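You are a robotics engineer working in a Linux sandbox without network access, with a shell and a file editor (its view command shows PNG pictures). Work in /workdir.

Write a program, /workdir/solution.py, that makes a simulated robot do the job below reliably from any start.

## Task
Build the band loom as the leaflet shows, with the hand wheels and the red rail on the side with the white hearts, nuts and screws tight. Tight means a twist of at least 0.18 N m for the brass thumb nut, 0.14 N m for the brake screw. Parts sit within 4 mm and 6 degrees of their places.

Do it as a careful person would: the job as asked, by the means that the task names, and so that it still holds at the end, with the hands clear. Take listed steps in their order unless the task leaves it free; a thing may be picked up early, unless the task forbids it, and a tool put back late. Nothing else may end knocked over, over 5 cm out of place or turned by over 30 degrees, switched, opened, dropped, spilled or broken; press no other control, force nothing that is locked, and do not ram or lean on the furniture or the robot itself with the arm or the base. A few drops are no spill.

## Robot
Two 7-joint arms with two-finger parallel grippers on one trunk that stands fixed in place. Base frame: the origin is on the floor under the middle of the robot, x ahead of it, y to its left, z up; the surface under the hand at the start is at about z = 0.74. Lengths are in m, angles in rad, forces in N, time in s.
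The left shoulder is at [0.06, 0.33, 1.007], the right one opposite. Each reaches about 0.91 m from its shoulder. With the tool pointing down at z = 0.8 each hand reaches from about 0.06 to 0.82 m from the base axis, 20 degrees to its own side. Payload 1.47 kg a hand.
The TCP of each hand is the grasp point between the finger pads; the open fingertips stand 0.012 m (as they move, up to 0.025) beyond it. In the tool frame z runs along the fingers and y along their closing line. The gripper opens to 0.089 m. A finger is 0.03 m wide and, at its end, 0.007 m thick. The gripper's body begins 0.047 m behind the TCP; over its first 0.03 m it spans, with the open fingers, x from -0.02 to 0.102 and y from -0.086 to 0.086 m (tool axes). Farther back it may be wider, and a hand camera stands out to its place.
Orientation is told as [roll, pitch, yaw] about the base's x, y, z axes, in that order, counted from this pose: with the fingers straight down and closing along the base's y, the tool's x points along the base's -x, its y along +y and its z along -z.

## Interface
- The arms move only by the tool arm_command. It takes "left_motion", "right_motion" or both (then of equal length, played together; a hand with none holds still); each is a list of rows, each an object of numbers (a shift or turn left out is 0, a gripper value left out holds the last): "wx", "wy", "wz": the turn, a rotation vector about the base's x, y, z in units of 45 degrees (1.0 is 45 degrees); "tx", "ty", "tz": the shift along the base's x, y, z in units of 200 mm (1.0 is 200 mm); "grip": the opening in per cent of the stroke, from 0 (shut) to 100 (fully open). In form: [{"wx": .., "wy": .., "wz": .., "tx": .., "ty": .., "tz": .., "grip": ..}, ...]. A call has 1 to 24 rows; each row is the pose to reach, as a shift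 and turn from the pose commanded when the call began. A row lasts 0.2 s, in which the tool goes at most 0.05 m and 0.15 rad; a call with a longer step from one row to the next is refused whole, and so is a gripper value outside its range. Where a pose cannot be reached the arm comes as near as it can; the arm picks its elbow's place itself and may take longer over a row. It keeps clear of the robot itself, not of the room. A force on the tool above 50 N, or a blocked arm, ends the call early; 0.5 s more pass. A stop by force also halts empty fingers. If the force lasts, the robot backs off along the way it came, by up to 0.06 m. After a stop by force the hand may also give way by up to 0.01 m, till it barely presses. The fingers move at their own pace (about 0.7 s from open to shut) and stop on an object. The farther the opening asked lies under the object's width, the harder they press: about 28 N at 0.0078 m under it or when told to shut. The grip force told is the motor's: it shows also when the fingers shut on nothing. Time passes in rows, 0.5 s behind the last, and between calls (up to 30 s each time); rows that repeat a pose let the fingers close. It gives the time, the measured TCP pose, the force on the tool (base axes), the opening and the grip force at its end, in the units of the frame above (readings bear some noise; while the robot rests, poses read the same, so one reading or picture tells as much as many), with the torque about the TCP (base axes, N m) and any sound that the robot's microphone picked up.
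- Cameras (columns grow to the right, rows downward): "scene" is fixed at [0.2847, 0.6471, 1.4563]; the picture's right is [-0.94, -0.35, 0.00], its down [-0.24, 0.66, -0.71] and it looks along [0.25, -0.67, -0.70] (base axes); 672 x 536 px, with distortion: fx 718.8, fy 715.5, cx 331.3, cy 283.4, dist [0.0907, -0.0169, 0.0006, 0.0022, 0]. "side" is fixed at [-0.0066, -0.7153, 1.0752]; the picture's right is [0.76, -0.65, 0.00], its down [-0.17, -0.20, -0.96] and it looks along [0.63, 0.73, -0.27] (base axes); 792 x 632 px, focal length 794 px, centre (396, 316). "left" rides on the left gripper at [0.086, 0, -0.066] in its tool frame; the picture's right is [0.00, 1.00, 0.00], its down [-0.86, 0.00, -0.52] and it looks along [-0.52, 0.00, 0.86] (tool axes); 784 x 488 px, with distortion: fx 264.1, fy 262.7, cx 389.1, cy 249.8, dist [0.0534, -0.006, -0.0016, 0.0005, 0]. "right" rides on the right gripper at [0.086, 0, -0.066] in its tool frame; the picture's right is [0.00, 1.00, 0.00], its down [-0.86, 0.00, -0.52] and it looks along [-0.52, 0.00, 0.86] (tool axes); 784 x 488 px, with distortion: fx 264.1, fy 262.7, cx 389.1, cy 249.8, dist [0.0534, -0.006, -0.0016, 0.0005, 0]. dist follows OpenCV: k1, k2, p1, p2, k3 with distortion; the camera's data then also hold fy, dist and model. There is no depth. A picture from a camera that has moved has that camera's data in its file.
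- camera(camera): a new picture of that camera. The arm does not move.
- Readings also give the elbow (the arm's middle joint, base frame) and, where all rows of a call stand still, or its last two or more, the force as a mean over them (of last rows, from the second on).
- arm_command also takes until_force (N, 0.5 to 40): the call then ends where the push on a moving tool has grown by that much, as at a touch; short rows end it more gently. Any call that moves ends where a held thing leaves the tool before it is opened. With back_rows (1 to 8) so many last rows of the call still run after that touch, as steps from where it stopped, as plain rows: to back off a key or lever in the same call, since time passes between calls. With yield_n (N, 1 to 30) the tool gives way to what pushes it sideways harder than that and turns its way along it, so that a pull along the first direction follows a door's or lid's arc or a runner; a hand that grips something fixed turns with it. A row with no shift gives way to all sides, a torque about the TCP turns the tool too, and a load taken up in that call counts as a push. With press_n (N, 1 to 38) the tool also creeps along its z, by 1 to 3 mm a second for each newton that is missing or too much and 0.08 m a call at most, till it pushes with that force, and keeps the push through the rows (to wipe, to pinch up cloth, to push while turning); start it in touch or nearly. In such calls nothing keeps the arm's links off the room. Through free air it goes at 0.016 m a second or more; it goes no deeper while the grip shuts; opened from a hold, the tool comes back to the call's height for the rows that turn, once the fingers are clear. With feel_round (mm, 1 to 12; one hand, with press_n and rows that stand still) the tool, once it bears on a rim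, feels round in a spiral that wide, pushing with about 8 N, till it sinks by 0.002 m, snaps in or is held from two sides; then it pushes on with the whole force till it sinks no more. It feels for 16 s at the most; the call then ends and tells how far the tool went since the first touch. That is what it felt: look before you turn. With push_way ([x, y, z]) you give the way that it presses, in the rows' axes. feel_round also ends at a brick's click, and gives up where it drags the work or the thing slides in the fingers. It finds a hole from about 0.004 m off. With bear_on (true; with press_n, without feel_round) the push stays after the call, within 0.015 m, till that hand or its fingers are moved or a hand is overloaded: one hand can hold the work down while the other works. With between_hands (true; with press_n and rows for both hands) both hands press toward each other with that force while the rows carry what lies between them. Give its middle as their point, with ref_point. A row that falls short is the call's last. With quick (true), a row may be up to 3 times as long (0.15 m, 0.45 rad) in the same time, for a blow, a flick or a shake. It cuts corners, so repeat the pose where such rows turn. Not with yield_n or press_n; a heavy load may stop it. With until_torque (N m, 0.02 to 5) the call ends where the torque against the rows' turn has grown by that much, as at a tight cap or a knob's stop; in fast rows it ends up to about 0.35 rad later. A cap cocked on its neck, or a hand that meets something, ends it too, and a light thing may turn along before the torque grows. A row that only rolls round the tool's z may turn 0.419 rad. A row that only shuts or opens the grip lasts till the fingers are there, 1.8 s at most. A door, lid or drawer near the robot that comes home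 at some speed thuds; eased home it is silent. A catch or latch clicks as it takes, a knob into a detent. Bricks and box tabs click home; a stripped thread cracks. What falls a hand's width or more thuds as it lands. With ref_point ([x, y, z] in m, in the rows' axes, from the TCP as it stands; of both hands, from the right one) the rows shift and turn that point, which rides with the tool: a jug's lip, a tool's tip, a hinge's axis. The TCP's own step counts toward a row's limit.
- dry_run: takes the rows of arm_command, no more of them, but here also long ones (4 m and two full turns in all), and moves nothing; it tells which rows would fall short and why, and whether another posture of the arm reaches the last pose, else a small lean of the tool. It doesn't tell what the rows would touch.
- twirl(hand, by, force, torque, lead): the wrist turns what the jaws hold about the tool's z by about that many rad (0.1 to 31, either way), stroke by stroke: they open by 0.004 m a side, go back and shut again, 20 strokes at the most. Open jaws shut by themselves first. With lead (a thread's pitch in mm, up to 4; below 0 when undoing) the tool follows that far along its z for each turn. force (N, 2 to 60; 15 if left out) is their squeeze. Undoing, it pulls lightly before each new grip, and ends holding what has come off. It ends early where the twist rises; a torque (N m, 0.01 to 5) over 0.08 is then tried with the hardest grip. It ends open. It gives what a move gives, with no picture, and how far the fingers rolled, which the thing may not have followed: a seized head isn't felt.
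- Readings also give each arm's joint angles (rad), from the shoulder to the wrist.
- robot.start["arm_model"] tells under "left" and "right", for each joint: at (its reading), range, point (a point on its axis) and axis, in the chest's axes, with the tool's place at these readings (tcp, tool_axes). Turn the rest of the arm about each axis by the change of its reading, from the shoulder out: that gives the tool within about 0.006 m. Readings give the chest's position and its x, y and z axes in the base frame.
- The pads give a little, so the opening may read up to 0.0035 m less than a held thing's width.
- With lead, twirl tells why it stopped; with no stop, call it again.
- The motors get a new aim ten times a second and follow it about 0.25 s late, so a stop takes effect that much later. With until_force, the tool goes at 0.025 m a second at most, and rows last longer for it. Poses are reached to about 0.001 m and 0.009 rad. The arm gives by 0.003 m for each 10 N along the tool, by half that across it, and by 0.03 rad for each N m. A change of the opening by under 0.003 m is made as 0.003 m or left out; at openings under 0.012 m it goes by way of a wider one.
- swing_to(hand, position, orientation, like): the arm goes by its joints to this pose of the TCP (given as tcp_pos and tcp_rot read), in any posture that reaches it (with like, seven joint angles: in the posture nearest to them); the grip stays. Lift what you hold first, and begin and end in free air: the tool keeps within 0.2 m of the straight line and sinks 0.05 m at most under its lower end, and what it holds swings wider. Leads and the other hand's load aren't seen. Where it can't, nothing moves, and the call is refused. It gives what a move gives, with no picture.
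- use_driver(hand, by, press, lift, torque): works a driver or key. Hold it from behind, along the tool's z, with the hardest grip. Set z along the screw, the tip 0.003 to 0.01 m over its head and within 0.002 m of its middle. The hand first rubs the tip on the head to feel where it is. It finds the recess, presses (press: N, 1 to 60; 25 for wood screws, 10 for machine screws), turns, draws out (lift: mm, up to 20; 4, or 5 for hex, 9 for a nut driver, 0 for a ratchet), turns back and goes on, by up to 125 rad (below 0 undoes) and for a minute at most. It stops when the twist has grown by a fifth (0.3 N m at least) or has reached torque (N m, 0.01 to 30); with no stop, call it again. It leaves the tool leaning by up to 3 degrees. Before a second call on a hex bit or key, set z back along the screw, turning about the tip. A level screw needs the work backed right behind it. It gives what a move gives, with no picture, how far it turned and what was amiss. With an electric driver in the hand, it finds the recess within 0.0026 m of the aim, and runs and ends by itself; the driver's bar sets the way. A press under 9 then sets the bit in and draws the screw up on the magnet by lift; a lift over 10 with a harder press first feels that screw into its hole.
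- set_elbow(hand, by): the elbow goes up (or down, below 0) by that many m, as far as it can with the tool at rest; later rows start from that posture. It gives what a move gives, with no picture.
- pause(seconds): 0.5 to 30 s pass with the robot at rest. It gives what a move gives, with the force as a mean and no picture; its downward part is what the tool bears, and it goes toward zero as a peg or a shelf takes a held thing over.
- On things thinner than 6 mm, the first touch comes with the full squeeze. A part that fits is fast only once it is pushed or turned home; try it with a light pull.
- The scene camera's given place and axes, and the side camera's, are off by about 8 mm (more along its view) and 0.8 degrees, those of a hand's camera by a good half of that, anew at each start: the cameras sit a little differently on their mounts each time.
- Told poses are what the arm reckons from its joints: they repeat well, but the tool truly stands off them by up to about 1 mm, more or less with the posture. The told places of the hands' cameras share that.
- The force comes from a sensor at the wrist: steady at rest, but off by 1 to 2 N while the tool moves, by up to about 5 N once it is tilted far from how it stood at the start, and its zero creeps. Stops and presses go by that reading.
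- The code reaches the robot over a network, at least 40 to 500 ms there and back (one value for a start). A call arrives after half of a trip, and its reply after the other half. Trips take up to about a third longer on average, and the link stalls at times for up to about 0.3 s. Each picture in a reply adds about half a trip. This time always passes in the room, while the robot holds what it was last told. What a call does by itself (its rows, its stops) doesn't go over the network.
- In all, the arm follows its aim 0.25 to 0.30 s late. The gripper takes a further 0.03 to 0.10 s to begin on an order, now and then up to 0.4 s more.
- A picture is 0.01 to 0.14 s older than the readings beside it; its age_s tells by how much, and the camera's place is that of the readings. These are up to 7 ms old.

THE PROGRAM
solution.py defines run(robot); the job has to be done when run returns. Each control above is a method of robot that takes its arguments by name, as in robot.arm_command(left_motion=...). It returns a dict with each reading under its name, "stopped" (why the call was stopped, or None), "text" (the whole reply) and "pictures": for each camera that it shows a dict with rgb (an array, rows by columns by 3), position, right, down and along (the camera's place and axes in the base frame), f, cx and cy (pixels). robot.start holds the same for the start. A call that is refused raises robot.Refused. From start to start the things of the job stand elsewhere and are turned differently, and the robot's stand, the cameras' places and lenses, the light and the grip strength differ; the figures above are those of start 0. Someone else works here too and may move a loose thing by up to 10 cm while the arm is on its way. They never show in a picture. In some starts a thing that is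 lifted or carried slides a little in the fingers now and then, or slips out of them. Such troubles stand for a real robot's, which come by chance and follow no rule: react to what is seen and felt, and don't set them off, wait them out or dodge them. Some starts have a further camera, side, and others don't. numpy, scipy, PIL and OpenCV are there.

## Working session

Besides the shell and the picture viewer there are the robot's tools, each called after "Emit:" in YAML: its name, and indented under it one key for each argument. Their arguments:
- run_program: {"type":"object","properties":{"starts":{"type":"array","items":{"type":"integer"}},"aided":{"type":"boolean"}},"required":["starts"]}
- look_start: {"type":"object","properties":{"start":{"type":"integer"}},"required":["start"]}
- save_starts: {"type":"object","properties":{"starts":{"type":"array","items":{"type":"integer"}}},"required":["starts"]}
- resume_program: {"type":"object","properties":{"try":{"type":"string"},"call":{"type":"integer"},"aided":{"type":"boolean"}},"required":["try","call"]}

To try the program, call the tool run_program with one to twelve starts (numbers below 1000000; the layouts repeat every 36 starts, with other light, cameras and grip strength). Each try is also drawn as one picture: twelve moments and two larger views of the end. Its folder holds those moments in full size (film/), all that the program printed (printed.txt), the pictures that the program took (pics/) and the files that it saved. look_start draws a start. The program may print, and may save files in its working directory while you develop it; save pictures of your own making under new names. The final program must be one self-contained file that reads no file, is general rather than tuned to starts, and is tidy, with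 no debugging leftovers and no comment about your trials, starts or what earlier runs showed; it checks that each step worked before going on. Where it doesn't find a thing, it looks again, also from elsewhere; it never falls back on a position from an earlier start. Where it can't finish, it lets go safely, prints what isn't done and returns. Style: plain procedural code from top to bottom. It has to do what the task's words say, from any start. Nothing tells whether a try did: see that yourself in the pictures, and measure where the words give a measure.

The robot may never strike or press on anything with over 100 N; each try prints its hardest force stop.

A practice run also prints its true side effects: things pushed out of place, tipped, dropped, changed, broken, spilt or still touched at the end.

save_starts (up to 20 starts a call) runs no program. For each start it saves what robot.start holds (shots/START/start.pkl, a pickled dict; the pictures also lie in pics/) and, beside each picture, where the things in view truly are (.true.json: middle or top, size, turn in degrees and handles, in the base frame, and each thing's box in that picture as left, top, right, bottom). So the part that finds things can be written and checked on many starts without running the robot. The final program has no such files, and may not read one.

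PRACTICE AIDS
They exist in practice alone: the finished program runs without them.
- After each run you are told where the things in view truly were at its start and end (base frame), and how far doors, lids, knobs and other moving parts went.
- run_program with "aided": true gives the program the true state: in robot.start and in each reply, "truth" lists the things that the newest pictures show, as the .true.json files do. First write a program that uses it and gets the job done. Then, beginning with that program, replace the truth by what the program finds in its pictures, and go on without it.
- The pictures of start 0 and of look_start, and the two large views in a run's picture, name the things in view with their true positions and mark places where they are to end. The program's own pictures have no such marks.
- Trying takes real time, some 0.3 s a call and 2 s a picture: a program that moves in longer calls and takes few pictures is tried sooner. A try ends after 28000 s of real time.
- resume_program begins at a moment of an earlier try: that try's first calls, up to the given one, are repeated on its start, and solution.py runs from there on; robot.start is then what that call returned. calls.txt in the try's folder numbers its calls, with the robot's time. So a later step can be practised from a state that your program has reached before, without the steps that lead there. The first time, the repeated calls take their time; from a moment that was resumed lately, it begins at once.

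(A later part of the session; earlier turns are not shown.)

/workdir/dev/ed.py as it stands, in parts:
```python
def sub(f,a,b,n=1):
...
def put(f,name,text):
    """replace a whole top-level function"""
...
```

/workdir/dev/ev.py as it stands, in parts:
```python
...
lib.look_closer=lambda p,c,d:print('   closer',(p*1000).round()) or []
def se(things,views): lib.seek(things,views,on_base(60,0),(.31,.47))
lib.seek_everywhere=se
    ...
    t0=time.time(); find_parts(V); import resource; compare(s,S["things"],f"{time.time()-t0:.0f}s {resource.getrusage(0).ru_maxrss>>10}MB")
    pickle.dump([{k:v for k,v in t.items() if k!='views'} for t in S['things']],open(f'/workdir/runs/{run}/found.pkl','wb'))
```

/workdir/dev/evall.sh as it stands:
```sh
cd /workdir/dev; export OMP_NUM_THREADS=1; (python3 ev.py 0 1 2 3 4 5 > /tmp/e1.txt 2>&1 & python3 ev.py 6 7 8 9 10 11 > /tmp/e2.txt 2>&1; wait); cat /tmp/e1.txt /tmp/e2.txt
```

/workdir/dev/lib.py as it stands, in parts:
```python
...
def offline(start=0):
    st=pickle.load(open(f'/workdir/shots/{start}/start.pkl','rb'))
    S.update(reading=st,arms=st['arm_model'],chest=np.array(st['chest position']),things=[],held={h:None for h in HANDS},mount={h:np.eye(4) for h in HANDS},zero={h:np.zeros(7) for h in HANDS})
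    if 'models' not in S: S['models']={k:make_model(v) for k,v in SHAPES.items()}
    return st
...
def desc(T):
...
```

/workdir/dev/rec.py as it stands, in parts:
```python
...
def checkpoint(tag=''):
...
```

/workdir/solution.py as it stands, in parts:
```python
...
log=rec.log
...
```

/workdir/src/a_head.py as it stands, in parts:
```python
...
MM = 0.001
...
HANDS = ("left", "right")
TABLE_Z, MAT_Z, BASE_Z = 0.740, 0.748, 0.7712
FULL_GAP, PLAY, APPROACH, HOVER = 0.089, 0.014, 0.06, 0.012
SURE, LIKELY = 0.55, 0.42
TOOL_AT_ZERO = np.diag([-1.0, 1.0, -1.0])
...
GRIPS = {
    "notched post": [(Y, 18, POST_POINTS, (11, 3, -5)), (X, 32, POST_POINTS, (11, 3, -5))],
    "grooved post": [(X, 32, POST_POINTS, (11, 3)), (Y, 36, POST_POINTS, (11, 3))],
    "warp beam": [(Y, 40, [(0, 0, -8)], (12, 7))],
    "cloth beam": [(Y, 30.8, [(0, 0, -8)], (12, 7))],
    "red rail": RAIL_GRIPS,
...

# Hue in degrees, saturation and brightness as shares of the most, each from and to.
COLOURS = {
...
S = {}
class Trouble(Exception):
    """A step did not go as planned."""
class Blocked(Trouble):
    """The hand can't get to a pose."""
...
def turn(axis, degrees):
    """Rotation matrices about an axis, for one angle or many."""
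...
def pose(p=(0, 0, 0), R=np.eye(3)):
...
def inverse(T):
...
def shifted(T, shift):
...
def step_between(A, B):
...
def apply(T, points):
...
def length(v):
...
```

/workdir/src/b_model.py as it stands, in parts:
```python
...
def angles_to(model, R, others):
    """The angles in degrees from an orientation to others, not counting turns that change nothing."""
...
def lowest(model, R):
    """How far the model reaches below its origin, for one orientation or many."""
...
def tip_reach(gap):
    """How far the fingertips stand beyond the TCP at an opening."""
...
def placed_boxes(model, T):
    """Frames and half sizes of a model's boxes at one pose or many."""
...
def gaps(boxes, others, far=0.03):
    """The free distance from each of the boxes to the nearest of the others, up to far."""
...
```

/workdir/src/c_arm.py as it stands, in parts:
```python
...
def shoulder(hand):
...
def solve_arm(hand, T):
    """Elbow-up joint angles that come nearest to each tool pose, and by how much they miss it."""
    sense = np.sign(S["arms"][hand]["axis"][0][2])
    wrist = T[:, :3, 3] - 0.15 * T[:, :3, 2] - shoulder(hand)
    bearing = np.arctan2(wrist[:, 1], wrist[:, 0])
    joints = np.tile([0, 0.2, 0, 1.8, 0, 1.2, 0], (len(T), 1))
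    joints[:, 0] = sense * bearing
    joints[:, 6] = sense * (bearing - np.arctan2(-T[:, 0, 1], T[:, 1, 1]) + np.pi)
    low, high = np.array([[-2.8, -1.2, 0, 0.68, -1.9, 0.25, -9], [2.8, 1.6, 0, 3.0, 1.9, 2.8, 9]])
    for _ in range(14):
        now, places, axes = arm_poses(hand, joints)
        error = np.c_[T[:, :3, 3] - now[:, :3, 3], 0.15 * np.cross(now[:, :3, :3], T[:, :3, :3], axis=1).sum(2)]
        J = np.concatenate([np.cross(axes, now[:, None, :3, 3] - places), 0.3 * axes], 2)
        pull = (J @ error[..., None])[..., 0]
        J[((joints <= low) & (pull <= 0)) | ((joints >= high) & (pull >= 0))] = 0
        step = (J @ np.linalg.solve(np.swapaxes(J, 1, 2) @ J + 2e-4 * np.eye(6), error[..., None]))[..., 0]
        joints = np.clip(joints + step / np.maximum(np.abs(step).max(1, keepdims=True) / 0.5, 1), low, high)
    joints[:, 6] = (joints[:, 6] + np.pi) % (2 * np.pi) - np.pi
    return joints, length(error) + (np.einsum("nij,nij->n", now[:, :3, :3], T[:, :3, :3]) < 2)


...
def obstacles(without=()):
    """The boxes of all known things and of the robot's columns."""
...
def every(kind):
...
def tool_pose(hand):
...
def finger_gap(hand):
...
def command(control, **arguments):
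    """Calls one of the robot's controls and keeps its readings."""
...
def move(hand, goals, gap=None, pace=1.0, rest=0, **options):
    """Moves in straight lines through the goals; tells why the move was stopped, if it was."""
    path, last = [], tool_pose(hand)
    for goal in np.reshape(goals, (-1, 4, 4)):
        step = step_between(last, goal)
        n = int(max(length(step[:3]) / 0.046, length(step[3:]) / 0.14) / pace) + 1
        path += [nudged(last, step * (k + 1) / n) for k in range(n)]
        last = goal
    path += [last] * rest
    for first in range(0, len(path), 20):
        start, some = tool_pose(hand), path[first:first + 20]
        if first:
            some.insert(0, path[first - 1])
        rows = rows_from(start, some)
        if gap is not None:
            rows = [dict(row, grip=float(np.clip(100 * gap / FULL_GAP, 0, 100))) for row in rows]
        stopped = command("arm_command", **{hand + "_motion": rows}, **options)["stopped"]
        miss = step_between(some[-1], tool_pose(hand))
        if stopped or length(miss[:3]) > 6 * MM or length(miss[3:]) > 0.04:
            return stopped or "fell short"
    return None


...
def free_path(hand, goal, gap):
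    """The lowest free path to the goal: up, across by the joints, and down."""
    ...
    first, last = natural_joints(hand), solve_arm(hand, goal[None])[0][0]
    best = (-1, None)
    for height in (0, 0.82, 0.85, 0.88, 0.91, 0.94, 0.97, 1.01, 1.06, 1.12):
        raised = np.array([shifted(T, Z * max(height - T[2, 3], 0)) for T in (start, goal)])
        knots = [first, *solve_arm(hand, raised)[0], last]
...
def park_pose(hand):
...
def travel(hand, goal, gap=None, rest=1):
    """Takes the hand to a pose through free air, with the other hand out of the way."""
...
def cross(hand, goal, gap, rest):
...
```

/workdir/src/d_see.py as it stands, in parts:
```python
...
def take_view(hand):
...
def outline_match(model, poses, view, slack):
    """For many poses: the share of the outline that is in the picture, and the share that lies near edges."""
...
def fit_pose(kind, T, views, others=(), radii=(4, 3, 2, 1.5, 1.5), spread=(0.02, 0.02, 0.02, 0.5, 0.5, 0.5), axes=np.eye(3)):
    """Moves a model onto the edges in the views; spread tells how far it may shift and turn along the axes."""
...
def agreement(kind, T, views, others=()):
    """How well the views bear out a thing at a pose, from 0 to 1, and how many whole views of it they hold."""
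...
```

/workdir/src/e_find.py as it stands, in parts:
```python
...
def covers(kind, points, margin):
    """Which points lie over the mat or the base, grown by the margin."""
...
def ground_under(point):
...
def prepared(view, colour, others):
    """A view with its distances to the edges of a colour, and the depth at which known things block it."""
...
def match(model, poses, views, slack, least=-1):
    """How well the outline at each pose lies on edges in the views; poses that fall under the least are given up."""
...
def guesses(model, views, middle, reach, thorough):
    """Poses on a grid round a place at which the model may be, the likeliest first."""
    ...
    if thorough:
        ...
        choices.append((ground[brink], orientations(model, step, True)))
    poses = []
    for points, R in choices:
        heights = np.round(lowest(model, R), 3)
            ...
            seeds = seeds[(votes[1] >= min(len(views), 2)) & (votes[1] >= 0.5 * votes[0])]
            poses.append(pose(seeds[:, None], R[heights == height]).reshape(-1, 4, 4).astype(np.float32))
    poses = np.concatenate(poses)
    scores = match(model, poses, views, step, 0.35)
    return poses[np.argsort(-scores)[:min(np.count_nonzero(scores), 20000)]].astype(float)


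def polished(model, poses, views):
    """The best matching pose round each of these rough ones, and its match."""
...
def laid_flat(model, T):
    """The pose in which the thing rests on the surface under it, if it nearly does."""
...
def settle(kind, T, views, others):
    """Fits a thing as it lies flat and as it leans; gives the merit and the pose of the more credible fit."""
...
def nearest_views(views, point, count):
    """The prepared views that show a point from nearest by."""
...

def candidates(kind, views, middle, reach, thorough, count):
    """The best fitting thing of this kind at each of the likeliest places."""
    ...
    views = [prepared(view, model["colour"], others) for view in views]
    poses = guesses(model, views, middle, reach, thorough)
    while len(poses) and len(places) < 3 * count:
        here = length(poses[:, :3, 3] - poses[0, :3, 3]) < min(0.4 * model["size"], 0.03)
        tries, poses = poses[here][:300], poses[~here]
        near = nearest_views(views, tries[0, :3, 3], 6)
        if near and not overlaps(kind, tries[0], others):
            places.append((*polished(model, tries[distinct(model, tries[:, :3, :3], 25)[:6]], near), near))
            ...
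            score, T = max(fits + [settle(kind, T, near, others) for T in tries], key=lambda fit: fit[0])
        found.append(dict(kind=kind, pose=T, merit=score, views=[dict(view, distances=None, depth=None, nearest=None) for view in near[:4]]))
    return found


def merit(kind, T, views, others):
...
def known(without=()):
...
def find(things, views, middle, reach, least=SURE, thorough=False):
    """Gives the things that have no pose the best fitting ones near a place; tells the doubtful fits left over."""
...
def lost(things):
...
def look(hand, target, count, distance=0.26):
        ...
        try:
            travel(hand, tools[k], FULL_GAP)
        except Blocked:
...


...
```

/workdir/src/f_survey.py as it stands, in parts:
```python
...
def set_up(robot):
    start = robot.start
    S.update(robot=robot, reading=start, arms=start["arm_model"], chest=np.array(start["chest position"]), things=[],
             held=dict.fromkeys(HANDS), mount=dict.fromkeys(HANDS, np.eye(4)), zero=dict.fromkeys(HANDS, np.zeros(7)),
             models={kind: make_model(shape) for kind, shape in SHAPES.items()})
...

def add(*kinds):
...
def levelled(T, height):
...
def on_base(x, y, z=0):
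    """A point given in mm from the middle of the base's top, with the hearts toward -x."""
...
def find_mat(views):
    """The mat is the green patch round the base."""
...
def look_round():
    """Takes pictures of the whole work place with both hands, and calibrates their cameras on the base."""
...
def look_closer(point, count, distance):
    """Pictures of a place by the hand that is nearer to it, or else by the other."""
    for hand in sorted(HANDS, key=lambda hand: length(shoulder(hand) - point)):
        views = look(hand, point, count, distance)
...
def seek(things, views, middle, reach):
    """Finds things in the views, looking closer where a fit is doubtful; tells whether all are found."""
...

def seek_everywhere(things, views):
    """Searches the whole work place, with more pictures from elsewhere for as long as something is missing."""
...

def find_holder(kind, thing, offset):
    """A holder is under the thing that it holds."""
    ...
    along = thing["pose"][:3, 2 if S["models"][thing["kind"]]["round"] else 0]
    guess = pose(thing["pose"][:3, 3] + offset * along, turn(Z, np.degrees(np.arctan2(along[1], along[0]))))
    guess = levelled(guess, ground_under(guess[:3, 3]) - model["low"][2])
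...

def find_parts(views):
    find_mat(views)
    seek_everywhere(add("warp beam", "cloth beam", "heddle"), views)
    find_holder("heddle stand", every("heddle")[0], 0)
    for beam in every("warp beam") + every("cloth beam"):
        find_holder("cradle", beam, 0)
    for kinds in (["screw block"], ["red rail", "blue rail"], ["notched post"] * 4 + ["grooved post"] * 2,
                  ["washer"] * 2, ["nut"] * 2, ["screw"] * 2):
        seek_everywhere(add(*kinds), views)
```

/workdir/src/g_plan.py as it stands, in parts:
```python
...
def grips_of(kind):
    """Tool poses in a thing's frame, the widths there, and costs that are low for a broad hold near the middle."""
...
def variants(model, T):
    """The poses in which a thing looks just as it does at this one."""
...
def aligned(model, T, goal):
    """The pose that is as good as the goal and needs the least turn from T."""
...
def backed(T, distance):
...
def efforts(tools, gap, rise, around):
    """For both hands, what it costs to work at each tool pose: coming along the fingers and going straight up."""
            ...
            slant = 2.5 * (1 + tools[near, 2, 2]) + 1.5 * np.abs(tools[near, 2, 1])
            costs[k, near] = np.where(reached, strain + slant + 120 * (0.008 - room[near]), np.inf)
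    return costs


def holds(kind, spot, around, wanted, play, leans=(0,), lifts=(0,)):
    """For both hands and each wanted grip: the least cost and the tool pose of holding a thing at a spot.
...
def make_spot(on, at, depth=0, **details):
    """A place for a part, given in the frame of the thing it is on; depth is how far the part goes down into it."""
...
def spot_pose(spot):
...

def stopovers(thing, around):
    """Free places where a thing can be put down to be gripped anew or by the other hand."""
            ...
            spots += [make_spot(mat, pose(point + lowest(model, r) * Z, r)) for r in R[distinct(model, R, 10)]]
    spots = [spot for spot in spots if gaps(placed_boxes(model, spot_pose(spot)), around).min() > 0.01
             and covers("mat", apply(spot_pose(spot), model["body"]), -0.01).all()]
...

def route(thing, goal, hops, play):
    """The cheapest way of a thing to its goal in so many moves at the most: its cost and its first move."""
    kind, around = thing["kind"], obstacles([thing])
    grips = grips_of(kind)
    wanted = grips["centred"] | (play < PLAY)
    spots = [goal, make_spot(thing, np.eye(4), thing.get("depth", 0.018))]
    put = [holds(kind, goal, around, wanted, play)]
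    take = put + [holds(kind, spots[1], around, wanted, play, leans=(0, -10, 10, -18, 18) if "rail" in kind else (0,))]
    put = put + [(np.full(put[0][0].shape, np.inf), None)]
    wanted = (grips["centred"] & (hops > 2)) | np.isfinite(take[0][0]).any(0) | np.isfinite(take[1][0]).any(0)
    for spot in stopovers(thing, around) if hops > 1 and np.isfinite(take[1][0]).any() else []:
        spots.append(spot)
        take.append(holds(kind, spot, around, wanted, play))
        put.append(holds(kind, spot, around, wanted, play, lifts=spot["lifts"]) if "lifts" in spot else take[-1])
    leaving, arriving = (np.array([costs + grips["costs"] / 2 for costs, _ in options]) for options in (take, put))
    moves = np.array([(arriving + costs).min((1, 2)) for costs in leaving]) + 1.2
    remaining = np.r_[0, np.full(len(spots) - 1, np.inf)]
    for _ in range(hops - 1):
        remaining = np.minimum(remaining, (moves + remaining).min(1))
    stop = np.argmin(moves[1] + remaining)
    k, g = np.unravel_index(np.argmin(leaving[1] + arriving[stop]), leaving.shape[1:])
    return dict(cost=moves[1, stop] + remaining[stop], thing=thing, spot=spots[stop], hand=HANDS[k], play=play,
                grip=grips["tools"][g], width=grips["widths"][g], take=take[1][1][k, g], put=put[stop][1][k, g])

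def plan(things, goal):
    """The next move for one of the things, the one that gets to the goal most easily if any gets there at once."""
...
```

```bash
cd /workdir/dev; python3 - <<'E'
from ed import *
h='src/a_head.py'
sub(h,'''TABLE_Z, MAT_Z, BASE_Z = 0.740, 0.748, 0.7712
FULL_GAP, PLAY, APPROACH, HOVER = 0.089, 0.014, 0.06, 0.012
''','''TABLE_Z, MAT_Z, BASE_Z, CRUISE_Z = 0.740, 0.748, 0.7712, 0.822
FULL_GAP, PLAY, APPROACH, HOVER = 0.089, 0.014, 0.055, 0.012
PITCH, THREAD = 0.001, 0.006
''')
c='src/c_arm.py'
sub(c,'[-2.8, -1.2, 0, 0.68,','[-2.8, -1.2, 0, 0.64,')
sub(c,'''    best = (-1, None)
    for height in (0, 0.82, 0.85, 0.88, 0.91, 0.94, 0.97, 1.01, 1.06, 1.12):
''','''    best, under = (-1, None), 0.03
    if held:
        ends = np.array([start, goal]) @ held["in_hand"]
        under = max(under, *([start[2, 3], goal[2, 3]] - ends[:, 2, 3] + lowest(S["models"][held["kind"]], ends[:, :3, :3])))
    heights = CRUISE_Z + under + np.array([0, 0.03, 0.06, 0.09, 0.12, 0.16, 0.2, 0.26])
    for height in [0] * int(length(goal[:2, 3] - start[:2, 3]) < 0.04) + list(heights):
''')
sub(c,'''        miss = step_between(some[-1], tool_pose(hand))
''','''        held, miss = S["held"][hand], step_between(some[-1], tool_pose(hand))
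        if held and finger_gap(hand) < held["width"] - 5 * MM:
            S["held"][hand], held["last"] = None, tool_pose(hand) @ held["in_hand"]
            raise Trouble(f"the {held['kind']} slipped out of the fingers")
''')
e='src/e_find.py'
sub(e,'''            poses.append(pose(seeds[:, None], R[heights == height]).reshape(-1, 4, 4).astype(np.float32))
    poses = np.concatenate(poses)
    scores = match(model, poses, views, step, 0.35)
    return poses[np.argsort(-scores)[:min(np.count_nonzero(scores), 20000)]].astype(float)
''','''            for some in np.array_split(seeds, len(seeds) * np.sum(heights == height) // 40000 + 1):
                fresh = pose(some[:, None], R[heights == height]).reshape(-1, 4, 4)
                poses, scores = np.concatenate([poses, fresh]), np.r_[scores, match(model, fresh, views, step, 0.35)]
                best = np.argsort(-scores)[:min(np.count_nonzero(scores), 20000)]
                poses, scores = poses[best], scores[best]
    return poses
''')
sub(e,'''    poses = []
    for points, R in choices:''','''    poses, scores = np.zeros((0, 4, 4)), np.zeros(0)
    for points, R in choices:''')
sub(e,'''    poses = guesses(model, views, middle, reach, thorough)
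''','''    poses = guesses(model, views, middle, reach, thorough)
    for T in free_seats(kind, middle, reach):
        near = nearest_views(views, T[0, :3, 3], 6)
        if near:
            places.append((*polished(model, T, near), near))
''')
sub(e,'''        found.append(dict(kind=kind,''','''        if score > 0.3 and model["size"] > 0.1:
            along = T[:3, np.argmax(model["high"] - model["low"])]
            slid = max(shifted(T, np.outer(np.arange(-48, 49, 4) * MM, along)), key=lambda T: merit(kind, T, near[:4], others))
            score, T = max((score, T), settle(kind, slid, near, others), key=lambda fit: fit[0])
        found.append(dict(kind=kind,''')
sub(e,'''def candidates(''','''def free_seats(kind, middle, reach):
    """For each empty seat of this kind near a place, poses from down in it to up on its rim."""
    return [shifted(spot_pose(seat), np.outer(np.arange(-THREAD * bool(seat["torque"]), min(seat["depth"], 0.025), 0.003), Z))
            for seat in S["seats"] if seat["kind"] == kind and seat["on"]["pose"] is not None and not occupant(seat)
            and (np.abs(spot_pose(seat)[:2, 3] - middle[:2]) < np.add(reach, 0.01)).all()]


def candidates(''')
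sub(e,'''    while len(poses) and len(places) < 3 * count:''','''    while len(poses) and len(places) < 3 * count + 2:''')
sub(e,'travel(hand, tools[k], FULL_GAP)','travel(hand, tools[k], None if S["held"][hand] else FULL_GAP)')
f='src/f_survey.py'
sub(f,'''things=[],
             held=''','''things=[],
             seats=[], failed=[], held=''')
sub(f,'''    for hand in sorted(HANDS, key=lambda hand: length(shoulder(hand) - point)):''','''    for hand in sorted(HANDS, key=lambda hand: (not S["held"][hand], length(shoulder(hand) - point))):''')
put(f,'seek_everywhere','''
def seek_everywhere(things, views, first=0):
    """Searches the whole work place, with more pictures from elsewhere for as long as something is missing."""
    for places in ([], [(x, y) for y in (380, 130, -130, -380) for x in (-140, 170)],
                   [(x, y) for y in (-460, -230, 0, 230, 460) for x in (-180, 40, 260)])[first:]:
        views += [view for x, y in places for view in look_closer(on_base(x, y, -23), 1, 0.24)]
        if seek(things, views[-22:], on_base(60, 0), (0.33, 0.58) if places else (0.31, 0.47)):
            return
    raise Trouble(f"the {lost(things)[0]['kind']} was not found")
''')
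sub(f,'''def find_holder(kind, thing, offset):''','''def find_holder(kind, thing):''')
sub(f,'''thing["pose"][:3, 3] + offset * along, ''','''thing["pose"][:3, 3], ''')
sub(f,'every("heddle")[0], 0)','every("heddle")[0])'); sub(f,'"cradle", beam, 0)','"cradle", beam)')
g='src/g_plan.py'
sub(g,'''            costs[k, near] = np.where(reached, strain + slant + 120 * (0.008 - room[near]), np.inf)
''','''            costs[k, near] = np.where(reached, strain + slant + 120 * (0.008 - room[near]), np.inf)
        for T in (T for failed, T in S["failed"] if failed == hand):
            costs[k] += 1.5 * (length(tools[:, :3, 3] - T[:3, 3]) < 0.02) * (
                np.einsum("nij,ij->n", tools[:, :3, :3], T[:3, :3]) > 2.8)
''')
put(g,'holds','''
def holds(kind, spot, around, grips, wanted, play, leans=(0,)):
    """For both hands and each wanted grip: the least cost and the tool pose of holding a thing at a spot.

    A thing may lean about its x in the closing fingers, at a cost.
    """
    poses = np.array([variants(S["models"][kind], spot_pose(spot) @ pose(R=turn(X, lean))) for lean in leans])
    tools = poses.reshape(-1, 1, 4, 4) @ grips["tools"]
    costs = np.full((2,) + tools.shape[:2], np.inf)
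    for width in np.unique(grips["widths"][wanted]):
        some = wanted & (grips["widths"] == width)
        costs[:, :, some] = efforts(tools[:, some].reshape(-1, 4, 4), width + play, spot["depth"] + HOVER,
                                    around).reshape(2, len(tools), -1)
    costs += np.repeat(np.abs(leans) / 12, poses.shape[1])[:, None]
    return costs.min(1), tools[costs.argmin(1), np.arange(len(wanted))]
''')
s=open('/workdir/'+g).read()
a=s.index('    spots = [spot for spot in spots if gaps('); b=s.index('def route(')
s=s[:a]+'''    return [spot for spot in spots if gaps(placed_boxes(model, spot_pose(spot)), around).min() > 0.01
            and covers("mat", apply(spot_pose(spot), model["body"]), -0.01).all()]


'''+s[b:]
open('/workdir/'+g,'w').write(s)
put(g,'route','''
def route(thing, goal, hops, play):
    """The cheapest way of a thing to its goal in so many moves at the most: its cost and its first move."""
    kind, around, grips = thing["kind"], obstacles([thing]), grips_of(thing["kind"])
    wanted = grips["centred"] | (play < PLAY)
    spots = [goal, make_spot(thing, np.eye(4), depth_of(thing))]
    options = [holds(kind, goal, around, grips, wanted, play),
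               holds(kind, spots[1], around, grips, wanted, play, (0, -10, 10, -18, 18) if "rail" in kind else (0,))]
    wanted = (grips["centred"] & (hops > 2)) | np.isfinite(options[0][0]).any(0) | np.isfinite(options[1][0]).any(0)
    if hops > 1 and np.isfinite(options[1][0]).any():
        spots += stopovers(thing, around)
        options += [holds(kind, spot, around, grips, wanted, play) for spot in spots[2:]]
    costs = np.array([option[0] + grips["costs"] / 2 for option in options])
    moves = np.array([(costs + leaving).min((1, 2)) for leaving in costs]) + 1.2
    moves[:, 1] = np.inf
    remaining = np.r_[0, np.full(len(spots) - 1, np.inf)]
    for _ in range(hops - 1):
        remaining = np.minimum(remaining, (moves + remaining).min(1))
    stop = np.argmin(moves[1] + remaining)
    k, g = np.unravel_index(np.argmin(costs[1] + costs[stop]), costs.shape[1:])
    return dict(cost=moves[1, stop] + remaining[stop], thing=thing, spot=spots[stop], hand=HANDS[k], play=play,
                grip=grips["tools"][g], width=grips["widths"][g], take=options[1][1][k, g], put=options[stop][1][k, g])
''')
sub(g,'''def stopovers(''','''def depth_of(thing):
    """How far a thing has to rise to be free of what it may be in or on."""
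    near = [seat["depth"] for seat in S["seats"]
            if seat["kind"] == thing["kind"] and length(spot_pose(seat)[:2, 3] - thing["pose"][:2, 3]) < 0.01]
    return max(near + [0.018])


def stopovers(''')
sub('dev/lib.py',"things=[],held=","things=[],seats=[],failed=[],held=")
E
cat > /workdir/src/h_handle.py <<'E'


# ---------------------------------------------------------------- keeping track

def occupant(seat):
    """The part that sits in a seat, or on its thread."""
    if seat["on"]["pose"] is not None:
        goal = spot_pose(seat)
        for thing in every(seat["kind"]):
            x, y, z = thing["pose"][:3, 3] - goal[:3, 3]
            z -= np.clip(z, -THREAD * bool(seat["torque"]), 0)
            angle = angles_to(S["models"][seat["kind"]], thing["pose"][:3, :3], goal[None, :3, :3])[0]
            if length(np.array([x, y, z])) < 3.5 * MM and angle < 5.5:
                return thing
    return None


def loose(kind):
    seated = [occupant(seat) for seat in S["seats"]]
    return [thing for thing in every(kind) if not any(thing is part for part in seated)]


def shift_loom(T):
    """Gives the base a new pose, and with it the parts in their seats."""
    base = every("base")[0]
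    change = levelled(T, BASE_Z) @ inverse(base["pose"])
    for thing in [base] + [part for part in map(occupant, S["seats"]) if part]:
        thing["pose"] = change @ thing["pose"]


def refit(thing, views, others):
    """Fits a resting thing anew in close views; gives how well and how fully it shows there, and its pose."""
    kind = thing["kind"]
    flat = laid_flat(S["models"][kind], thing["pose"])
    give = 0.002 if flat is not None and length(step_between(flat, thing["pose"])[3:]) < 0.02 else 0.02
    T = fit_pose(kind, thing["pose"], views, others, (6, 4, 3, 2, 1.5, 1.5), (0.002, 0.002, give / 20, give, give, 0.05))
    return *agreement(kind, T, views, others), T


def lose(thing):
    thing.update(last=thing["pose"], pose=None)


def check_round(views):
    """Makes sure that the things near by are where they were."""
    missing = []
    for thing in known():
        near = [view for view in views if length(view["camera"][:3, 3] - thing["pose"][:3, 3]) < 0.3]
        if near and thing["kind"] not in ("mat", "leaflet", "base"):
            score, count, _ = refit(thing, near, known([thing]))
            log("   round", thing["kind"], round(score, 2), round(count, 2)) if count > 0.5 and score < 0.45 else None
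            if count > 0.5 and score < 0.28 - 0.14 * thing.get("doubts", 0):
                missing.append(thing)
    for thing in missing:
        lose(thing)
    if missing:
        raise Trouble(f"the {missing[0]['kind']} does not show where it was")


def find_again(thing):
    """Looks for a thing at its last place, then round it, then everywhere."""
    last = thing["last"][:3, 3].copy()
    last[2] = min(last[2], ground_under(last) + 0.04)
    views = look_closer(last, 3, 0.2 + S["models"][thing["kind"]]["size"] / 3)
    find([thing], views, last, 0.012, 0.5 - 0.05 * thing.get("doubts", 0), True)
    if thing["pose"] is None and not seek([thing], views, last, 0.14):
        if thing["kind"] not in GRIPS:
            S["things"] = [other for other in S["things"] if other is not thing]
            return
        seek_everywhere([thing], views, 1)
    stayed = length(thing["pose"][:3, 3] - thing["last"][:3, 3]) < 4 * MM
    thing.update(doubts=thing.get("doubts", 0) + 1 if stayed else 0, views=None)
    log("found again", thing["kind"], desc(thing["pose"]), round(thing["merit"], 2), stayed)


def check_loom():
    """Looks at the loom from several sides, follows it if it was moved, and checks its parts."""
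    base = every("base")[0]
    views = look_closer(on_base(0, 0, 20), 3, 0.24)
    score, _, T = refit(base, views, known([base]))
    log("loom", round(score, 2), (step_between(base["pose"], T) * 1000).round(1))
    if score < 0.5:
        things, S["things"] = S["things"], [thing for thing in S["things"] if thing["kind"] == "mat"]
        fits = [c for c in candidates("base", views, base["pose"][:3, 3], 0.13, False, 2) if c["merit"] > 0.25]
        S["things"] = things
        if fits:
            T = aligned(S["models"]["base"], base["pose"], max(fits, key=lambda c: c["merit"])["pose"])
    shift_loom(T)
    check_round(views)


# ---------------------------------------------------------------- picking up and setting down

def reach_in(hand, tool):
    """Goes the last stretch along the fingers; tells whether they got there without meeting anything."""
    rows = [backed(tool, d * MM) for d in (10, 7.5, 5, 2.5, 0)]
    stopped = move(hand, backed(tool, 0.04), rest=1) or move(hand, rows, until_force=4)
    return not stopped or length(step_between(tool, tool_pose(hand))[:3]) < 3 * MM


def back_off(hand, gap):
    grip(hand, gap)
    move(hand, backed(tool_pose(hand), APPROACH), pace=0.4, rest=1)


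def pick_up(way):
    """Looks at the part from close by, grips it and lifts it."""
    hand, thing, gap = way["hand"], way["thing"], way["width"] + way["play"]
    travel(hand, backed(way["take"], APPROACH), gap)
    view = take_view(hand)
    score, _, T = refit(thing, [view], known([thing]))
    step = step_between(thing["pose"], T)
    log("pick", thing["kind"], round(score, 2), (step * 1000).round(1), desc(T))
    if score < 0.48 - 0.12 * thing.get("doubts", 0) or length(step[:3]) > 5 * MM * (1 + thing.get("doubts", 0)):
        lose(thing)
        raise Trouble(f"the {thing['kind']} does not show where it was")
    tool, thing["pose"] = T @ inverse(thing["pose"]) @ way["take"], T
    check_round([view])
    depth, reached = depth_of(thing), reach_in(hand, tool)
    if reached:
        grip(hand, 0)
    lose(thing)
    if not reached or abs(finger_gap(hand) + 0.5 * MM - way["width"]) > 3 * MM:
        S["failed"].append((hand, way["take"]))
        back_off(hand, gap)
        raise Trouble(f"the {thing['kind']} was not gripped as planned")
    off = apply(inverse(tool_pose(hand)), tool[:3, 3]) * [1, 0, 1]
    thing.update(in_hand=pose(off) @ inverse(way["grip"]), width=finger_gap(hand), doubts=0)
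    S["held"][hand] = thing
    if move(hand, shifted(tool_pose(hand), Z * (depth + HOVER)), pace=0.3):
        raise Trouble(f"the {thing['kind']} could not be lifted")


def see_in_hand(hand, view):
    """Measures how the part sits between the fingers, where it may have slid or turned; tells how well it shows."""
    thing, tool = S["held"][hand], view["tool"]
    kind, model, others = thing["kind"], S["models"][thing["kind"]], known()

    def fitted(T, give):
        T = fit_pose(kind, T, [view], others, (8, 6, 4, 3, 2, 2), (give, 0.0003, give, 0.005, 30 * give, 0.005), tool[:3, :3])
        return agreement(kind, T, [view], others)[0], T

    score, T = fitted(tool @ thing["in_hand"], 1 * MM)
    pad = pose(Z * (tip_reach(thing["width"]) - 6 * MM))
    shifts = np.array(list(itertools.product(range(-18, 19, 2), [0], range(-12, 21, 2)))) * MM
    slides = pose(shifts[:, None], turn(Y, np.arange(-40, 41, 4))).reshape(-1, 4, 4)
    poses = tool @ pad @ slides @ inverse(pad) @ thing["in_hand"]
    shown, near = outline_match(model, poses, prepared(view, model["colour"], []), 1.5 * MM)
    rough = poses[np.argsort(-near / (shown + 0.15))[:40:4]]
    slid = max((fitted(guess, 3 * MM) for guess in [T, *rough]), key=lambda fit: fit[0])
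    log("in hand", round(score, 2), (step_between(thing["in_hand"], inverse(tool) @ T) * 1000).round(1), "slid?", round(slid[0], 2), (step_between(thing["in_hand"], inverse(tool) @ slid[1]) * 1000).round(1))
    if slid[0] > score + 0.12:
        score, T = slid
    if score > 0.3:
        thing["in_hand"] = inverse(tool) @ T
    return score


def line_up(way):
    """Holds the part over its spot and measures both in one picture; gives the tool pose that seats it."""
    hand, thing, spot, under = way["hand"], way["thing"], way["spot"], way["spot"]["on"]
    model, goal, tool = S["models"][thing["kind"]], spot_pose(spot), way["put"]
    for _ in range(4):
        tool = aligned(model, tool @ thing["in_hand"], goal) @ inverse(thing["in_hand"])
        if length(step_between(tool, way["put"]) * np.repeat([1, 0.05], 3)) > 5 * MM and np.isinf(efforts(
                tool[None], way["width"] + PLAY / 2, spot["depth"], obstacles())[HANDS.index(hand), 0]):
            raise Trouble(f"the {thing['kind']} has slid too far in the fingers")
        travel(hand, shifted(tool, Z * (spot["depth"] + HOVER)))
        view = take_view(hand)
        see_in_hand(hand, view)
        if under["kind"] != "mat":
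            score, _, T = refit(under, [view], known([under]) + [dict(thing, pose=view["tool"] @ thing["in_hand"])])
            log("ref", round(score, 2), (step_between(under["pose"], T) * 1000).round(1))
            if score < 0.3:
                raise Trouble(f"the {under['kind']} does not show where it was")
            if under["kind"] == "base":
                shift_loom(T)
            goal = T @ spot["at"]
        better = aligned(model, tool @ thing["in_hand"], goal) @ inverse(thing["in_hand"])
        step = step_between(tool, better)
        if length(step[:3]) < 4 * MM and length(step[3:]) < 0.07:
            return better
    raise Trouble(f"the {thing['kind']} could not be lined up")


def sink(hand, height):
    """Lowers the tool gently till it bears, to a height at the most."""
    start = tool_pose(hand)
    drops = np.arange(2 * MM, start[2, 3] - height + 2 * MM, 2 * MM)
    return move(hand, shifted(start, -np.outer(drops, Z)), until_force=4) if len(drops) else None


def lower(hand, tool, depth):
    """Lowers the part, feeling for the way in where it meets a rim; tells whether it bears at its place."""
    move(hand, shifted(tool, Z * (depth + 4 * MM)), rest=1)
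    for width in (3, 3, 5) if depth else (0,):
        sink(hand, tool[2, 3] - (4 * MM if depth else 15 * MM))
        log("left", round((tool_pose(hand)[2, 3] - tool[2, 3]) * 1000, 1))
        if width and tool_pose(hand)[2, 3] > tool[2, 3] + 2 * MM:
            move(hand, tool_pose(hand), rest=2, press_n=10, feel_round=width, push_way=[0, 0, -1])
            log("felt", (step_between(tool, tool_pose(hand)) * 1000).round(1))
        if tool_pose(hand)[2, 3] < tool[2, 3] + 2.5 * MM:
            return True
    return False


def let_go(hand, gap):
    thing = S["held"][hand]
    thing["pose"], S["held"][hand] = tool_pose(hand) @ thing["in_hand"], None
    back_off(hand, gap)


def set_down(way):
    """Sets the held part in its spot, lets go, and sees that it stays there."""
    hand, thing, spot = way["hand"], way["thing"], way["spot"]
    for _ in range(3):
        tool = line_up(way)
        if lower(hand, tool, spot["depth"]) or not spot["depth"]:
            break
        move(hand, shifted(tool_pose(hand), Z * (tool[2, 3] + spot["depth"] + HOVER - tool_pose(hand)[2, 3])), pace=0.2)
    else:
        raise Trouble(f"the {thing['kind']} did not go in")
    let_go(hand, way["width"] + way["play"])
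    thing["pose"] = aligned(S["models"][thing["kind"]], thing["pose"], spot_pose(spot))
    view = take_view(hand)
    score, _, T = refit(thing, [view], known([thing]))
    step = step_between(thing["pose"], T)
    log("placed", round(score, 2), (step * 1000).round(1))
    if score < 0.4 or length(step[:3]) > 3 * MM or length(step[3:]) > 0.08:
        lose(thing)
        raise Trouble(f"the {thing['kind']} does not show where it was put")
    if spot["on"]["kind"] == "mat" or "rail" in thing["kind"]:
        thing["pose"] = T
    check_round([view])


def put_aside(hand):
    """Sets the held part down on the mat or back in its holder; failing that, on what is under it."""
    thing, mat, around = S["held"][hand], every("mat")[0], obstacles()
    see_in_hand(hand, take_view(hand))
    grips = dict(tools=inverse(thing["in_hand"])[None], widths=np.array([thing["width"]]))
    spots = stopovers(thing, around)
    if thing["kind"] in HOLDERS and any(length(holder["pose"][:2, 3] - thing["last"][:2, 3]) < 0.01
                                        for holder in every(HOLDERS[thing["kind"]])):
        spots.append(make_spot(mat, inverse(mat["pose"]) @ thing["last"], 0.018))
    ways = []
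    for spot in spots:
        costs, tools = (a[HANDS.index(hand), 0] for a in holds(thing["kind"], spot, around, grips, np.array([True]), PLAY / 2))
        ways.append(dict(cost=costs + 3 * length(tools[:3, 3] - tool_pose(hand)[:3, 3]) - 100 * spot["depth"], hand=hand,
                         thing=thing, spot=spot, put=tools, width=thing["width"], play=PLAY / 2))
    ways.sort(key=lambda way: way["cost"])
    for way in [way for way in ways if way["cost"] < 99][:2]:
        try:
            return set_down(way)
        except Trouble:
            if not S["held"][hand]:
                raise
    if ways:
        travel(hand, pose([*spot_pose(ways[0]["spot"])[:2, 3], max(tool_pose(hand)[2, 3], 0.87)], tool_pose(hand)[:3, :3]))
    sink(hand, TABLE_Z)
    let_go(hand, thing["width"] + PLAY)
    lose(thing)


def fasten(seat):
    """Grips a nut or screw that stands on its thread from above, and turns it till it is tight."""
    thing, home = occupant(seat), shifted(spot_pose(seat), -THREAD * Z)
    radius, underside = S["models"][thing["kind"]]["drums"][0, :2]
    gap = 2 * radius + PLAY
    tools = pose(home[:3, 3] + Z * (underside + 2 * MM + tip_reach(2 * radius)), turn(Z, np.arange(0, 360, 15)) @ TOOL_AT_ZERO)
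    costs = efforts(tools, gap, HOVER, obstacles([thing]))
    k, g = np.unravel_index(np.argmin(costs), costs.shape)
    hand, tool = HANDS[k], tools[g]
    if np.isinf(costs[k, g]):
        raise Blocked(f"the {thing['kind']} can't be reached from above")
    travel(hand, backed(tool, APPROACH), gap)
    start = on_thread(seat, thing, take_view(hand))
    tool = shifted(tool, (start[:3, 3] - home[:3, 3]) * [1, 1, 0])
    stopped = None if reach_in(hand, backed(tool, max(start[2, 3] - home[2, 3], 0))) else "the fingers met something"
    for _ in range(0 if stopped else 5):
        stopped = command("twirl", hand=hand, by=16, lead=PITCH / MM, torque=seat["torque"])["stopped"]
        if stopped:
            break
        if tool_pose(hand)[2, 3] < tool[2, 3] + 1 * MM:
            move(hand, backed(tool_pose(hand), 2.5 * MM))
    back_off(hand, gap)
    end = on_thread(seat, thing, take_view(hand))
    if "torque" not in str(stopped) or end[2, 3] > home[2, 3] + 3 * MM:
        raise Trouble(f"the {thing['kind']} is not tight: {stopped}")
    seat["tight"] = True


def on_thread(seat, thing, view):
    """Measures where a nut or screw stands on its thread."""
    under, kind = seat["on"], thing["kind"]
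    score, _, T = refit(under, [view], known([under]))
    axis, others = (T if score > 0.4 else under["pose"]) @ seat["at"], known([thing])
    fits = [fit_pose(kind, shifted(axis, -drop * Z), [view], others, (4, 3, 2, 1.5, 1.5), (4e-4, 4e-4, 0.004, 0.01, 0.01, 1e-4))
            for drop in np.arange(-THREAD / 2, 1.1 * THREAD, THREAD / 2)]
    score, T = max(((agreement(kind, T, [view], others)[0], T) for T in fits), key=lambda fit: fit[0])
    log("on thread", round(score, 2), (step_between(axis, T) * 1000).round(1), desc(T))
    thing["pose"] = pose([*spot_pose(seat)[:2, 3], T[2, 3]], axis[:3, :3])
    if score < 0.35 - 0.1 * thing.get("doubts", 0):
        lose(thing)
        raise Trouble(f"the {kind} does not show on its thread")
    return T
E
cat > /workdir/src/i_task.py <<'E'


# ---------------------------------------------------------------- the loom

def seats():
    """The leaflet's steps 2 to 9: where each part goes, how far it slides in, and the twist that makes it tight."""
    base, rail = every("base")[0], every("red rail")[0]
    along, across = turn(Z, 90), turn(Y, 90)
    rows = [("notched post", base, (x, y, 18.8), along, 16, 0) for y in (-110, 110) for x in (68, -68)]
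    rows += [("grooved post", base, (x, 0, 18.8), turn(Z, -90 * np.sign(x)), 105, 0) for x in (59, -59)]
    rows += [("warp beam", base, (0, 110, 38.8), across, 20, 0), ("cloth beam", base, (0, -110, 38.8), across, 20, 0)]
    rows += [("red rail", base, (-68, 0, 55.6), along, 37, 0), ("blue rail", base, (68, 0, 55.6), along, 37, 0)]
    rows += [("washer", base, (x, 0, 68.6), along, 25, 0) for x in (68, -68)]
    rows += [("nut", base, (x, 0, 85.7), along, 11, 0.26) for x in (68, -68)]
    rows += [("screw", rail, (x, 0, 11.2), along, 14, 0.2) for x in (110, -110)]
    rows += [("heddle", base, (0, 0, 45.8), along, 53, 0)]
    return [make_spot(on, pose(np.array(at) * MM, R), depth * MM, kind=kind, torque=torque, tight=not torque, mishaps=0)
            for kind, on, at, R, depth, torque in rows]


def undone():
    return [seat for seat in S["seats"] if not (occupant(seat) and seat["tight"])]


def recover():
    """Empties the hands and finds what is missing."""
    for hand in HANDS:
        if S["held"][hand]:
            check_loom()
            put_aside(hand)
    for thing in lost(S["things"]):
        find_again(thing)


def work_on(seat):
    """Makes one move toward a seat: tightens its part, brings one to it, or sets one down for a better grip."""
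    if occupant(seat):
        return fasten(seat)
    way = plan(loose(seat["kind"]), seat)
    log("PLAN", seat["kind"], way["hand"], round(way["cost"], 1), "final" if way["spot"] is seat else "stop")
    end = way["take"]
    try:
        pick_up(way)
        end = way["put"]
        set_down(way)
    except Trouble as trouble:
        if isinstance(trouble, Blocked) or S["held"][way["hand"]]:
            S["failed"].append((way["hand"], end))
        raise


def build():
    """Takes the leaflet's steps in their order, and after a mishap goes on from how things then stand."""
    for _ in range(120):
        try:
            recover()
            if not undone():
                check_loom()
                return
            checkpoint(undone()[0]["kind"])
            work_on(undone()[0])
        except (Trouble, S["robot"].Refused) as trouble:
            print("Trying again:", trouble)
            log("TROUBLE", trouble)
            seat = (undone() or S["seats"][-1:])[0]
            seat["mishaps"] += 1
            if seat["mishaps"] > 9:
                raise
    raise Trouble("there were too many moves")


def clear_hands():
    """Sets down what is still held, and takes both hands away from the work."""
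    for hand in HANDS:
        for step in (put_aside, let_down, park):
            try:
                if S["held"][hand] or step is park:
                    step(hand)
            except (Trouble, S["robot"].Refused) as trouble:
                print("While clearing the hands:", trouble)


def let_down(hand):
    sink(hand, TABLE_Z)
    let_go(hand, S["held"][hand]["width"] + PLAY)


def park(hand):
    if length(tool_pose(hand)[:3, 3] - park_pose(hand)[:3, 3]) > 0.02:
        cross(hand, park_pose(hand), None, 0)


def run(robot):
    try:
        set_up(robot)
        find_parts(look_round())
        S["seats"] = seats()
        build()
    except (Trouble, robot.Refused) as trouble:
        print("Giving up:", trouble)
    clear_hands()
    left = [seat["kind"] for seat in undone()] if S["seats"] else ["all parts"]
    print("Not done: " + ", ".join(left) if left else "The loom is built.")
E
python3 - <<'E'
import sys; sys.path.insert(0,'/workdir/dev')
from ed import *
sub('src/a_head.py','''# Hue in degrees''','''HOLDERS = {"warp beam": "cradle", "cloth beam": "cradle", "heddle": "heddle stand"}

# Hue in degrees''')
put('src/f_survey.py','find_holder','''
def find_holder(thing):
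    """A holder is under the thing that it holds."""
    kind = HOLDERS[thing["kind"]]
    along = thing["pose"][:3, 2 if S["models"][thing["kind"]]["round"] else 0]
    guess = pose(thing["pose"][:3, 3], turn(Z, np.degrees(np.arctan2(along[1], along[0]))))
    guess = levelled(guess, ground_under(guess[:3, 3]) - S["models"][kind]["low"][2])
    guess = fit_pose(kind, guess, thing["views"], known(), (3, 2), (0.001, 0.001, 1e-5, 1e-5, 1e-5, 0.01))
    add(kind)[0]["pose"] = guess
''')
put('src/f_survey.py','find_parts','''
def find_parts(views):
    find_mat(views)
    held = add(*HOLDERS)
    seek_everywhere(held, views)
    for thing in held:
        find_holder(thing)
    for kinds in (["screw block"], ["red rail", "blue rail"], ["notched post"] * 4 + ["grooved post"] * 2,
                  ["washer"] * 2, ["nut"] * 2, ["screw"] * 2):
        seek_everywhere(add(*kinds), views)
    for thing in S["things"]:
        thing.pop("views", None)
''')
sub('dev/ev.py','def se(things,views):','def se(things,views,first=0):')
E
time bash evall.sh
```

```text
0 57s 263MB warp69 clot63 hedd56 crad100 hedd100 scre76 red 83 blue79 notc57 groo68 wash80 nut57 scre56 
     screw2 [333.1, -389.1, 755.9] yaw -103.9 tilt 66.0 m0.56
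   closer [452. 180. 750.]
5 75s 266MB warp68 clot63 hedd58 crad100 hedd100 scre80 red 83 blue80 notc60 groo67 wash81 nut47 scre58 
     screw2 [486.0, -241.8, 760.8] yaw 108.5 tilt 90.0 m0.64
   closer [ 460. -312.  794.]
2 62s 266MB warp70 clot63 hedd50 crad100 hedd100 scre80 red 84 blue83 notc70 groo73 wash79 nut67 scre60 
     heddle d12.6 tilt 0/0 dy0 m0.50 at [0.46, -0.305, 0.796] 
     heddle stand [  56. -373.  -14.] [465.4, -293.4, 757.0] yaw 89.9 tilt 0.0 
     screw2 [236.9, -200.4, 760.6] yaw -50.5 tilt 90.0 m0.62
   closer [ 610. -355.  795.]
   closer [ 570. -266.  769.]
   closer [ 540. -319.  761.]
   closer [ 473. -314.  760.]
3 68s 271MB warp61 clot53 hedd50 crad100 hedd100 scre56 red 81 blue75 notc57 groo63 wash67 nut57 scre46 
     heddle d2.9 tilt 9/0 dy-0 m0.50 at [0.61, -0.355, 0.796] 
     screw2 [542.3, -318.3, 760.5] yaw 94.1 tilt 90.0 m0.46 
     screw d7.0 tilt 92/90 dy0 m0.54 at [0.473, -0.313, 0.761]
   closer [ 510. -255.  795.]
   closer [251. 410. 750.]
   closer [ 590. -255.  761.]
   closer [ 419. -285.  761.]
6 69s 271MB warp68 clot62 hedd55 crad100 hedd100 scre80 red 81 blue82 notc61 groo67 wash74 nut47 scre54 
     nut d5.4 tilt 27/39 dy0 m0.47 at [0.252, 0.409, 0.75] 
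     screw2 [589.8, -255.2, 760.8] yaw 16.2 tilt 90.0 m0.54 
     screw2 [447.2, -269.4, 761.0] yaw -90.1 tilt 90.0 m0.55
   closer [ 609. -407.  795.]
   closer [ 578. -452.  762.]
8 72s 271MB warp70 clot65 hedd59 crad100 hedd100 scre79 red 83 blue83 notc65 groo72 wash62 nut53 scre59 
     nut d1.2 tilt 20/13 dy0 m0.55 at [0.611, 0.416, 0.748] 
     nut d794.7 tilt 90/51 dy0 m0.53 at [0.354, 0.31, 0.752] 
     screw2 [391.6, -402.6, 760.7] yaw -10.3 tilt 90.0 m0.60
9 62s 262MB warp71 clot65 hedd60 crad100 hedd100 scre76 red 85 blue79 notc70 groo66 wash81 nut63 scre56 
     screw2 [371.5, -331.4, 760.7] yaw 61.7 tilt 90.0 m0.61
   closer [713. 284. 758.]
   closer [459. 469. 752.]
   closer [ 307. -341.  753.]
12 83s 266MB warp67 clot60 hedd58 crad100 hedd100 scre81 red 84 blue79 notc62 groo54 wash85 nut44 scre58 
     nut d357.3 tilt 68/0 dy0 m0.44 at [0.328, 0.03, 0.755] 
     screw2 [336.8, -246.8, 760.9] yaw 21.1 tilt 90.0 m0.58
16 74s 269MB warp65 clot58 hedd55 crad100 hedd100 scre78 red 80 blue77 notc64 groo74 wash80 nut56 scre57 
     screw2 [455.6, -433.7, 760.3] yaw 53.6 tilt 90.0 m0.63
   closer [550. 559. 750.]
   closer [676. 566. 749.]
19 66s 269MB warp70 clot62 hedd57 crad100 hedd100 scre83 red 83 blue78 notc61 groo76 wash59 nut44 scre56 
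     nut d27.7 tilt 128/13 dy0 m0.44 at [0.675, 0.566, 0.748] 
     screw2 [581.9, -211.4, 760.6] yaw 91.1 tilt 90.0 m0.60
   closer [ 275. -249.  749.]
   closer [ 366. -337.  767.]
21 82s 269MB warp71 clot59 hedd57 crad100 hedd100 scre74 red 87 blue79 notc64 groo76 wash79 nut67 scre62 
     screw2 [284.1, -240.6, 760.3] yaw -41.9 tilt 90.0 m0.62 
     screw d6.4 tilt 21/8 dy0 m0.63 at [0.363, -0.335, 0.767]
   closer [ 511. -305.  795.]
   closer [ 347. -215.  760.]
30 66s 269MB warp68 clot56 hedd46 crad100 hedd100 scre83 red 86 blue75 notc69 groo76 wash81 nut63 scre46 
     screw2 [295.0, -258.5, 760.0] yaw 88.5 tilt 90.0 m0.58 
     screw d10.3 tilt 162/90 dy0 m0.46 at [0.346, -0.214, 0.761]
real	7m18.751s
user	13m44.398s
sys	0m8.103s
```

```bash
cd /workdir; free -m; df -h /workdir | tail -1; ls runs/011_start0/pics | head -8; du -sh runs/009_start0 runs/009_start0/*; head -5 runs/011_start0/calls.txt; wc -l src/*.py; ps aux | grep python | head
```

```text
               total        used        free      shared  buff/cache   available
Mem:            3984         256        3814          13          75        3727
Swap:              0           0           0
/dev/vda        252G  2.4G   79G   3% /
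277_right.json
277_right.png
279_right.json
279_right.png
285_right.json
285_right.png
288_right.json
288_right.png
69M	runs/009_start0
1 1.4 s arm_command
2 2.5 s arm_command
3 6.6 s swing_to
4 10.3 s swing_to
5 14.3 s arm_command
  152 src/a_head.py
  173 src/b_model.py
  220 src/c_arm.py
  168 src/d_see.py
  291 src/e_find.py
  139 src/f_survey.py
  156 src/g_plan.py
  306 src/h_handle.py
  103 src/i_task.py
 1708 total
agent     4066  0.0  0.0   4320  2652 ?        S    01:10   0:00 grep python
```

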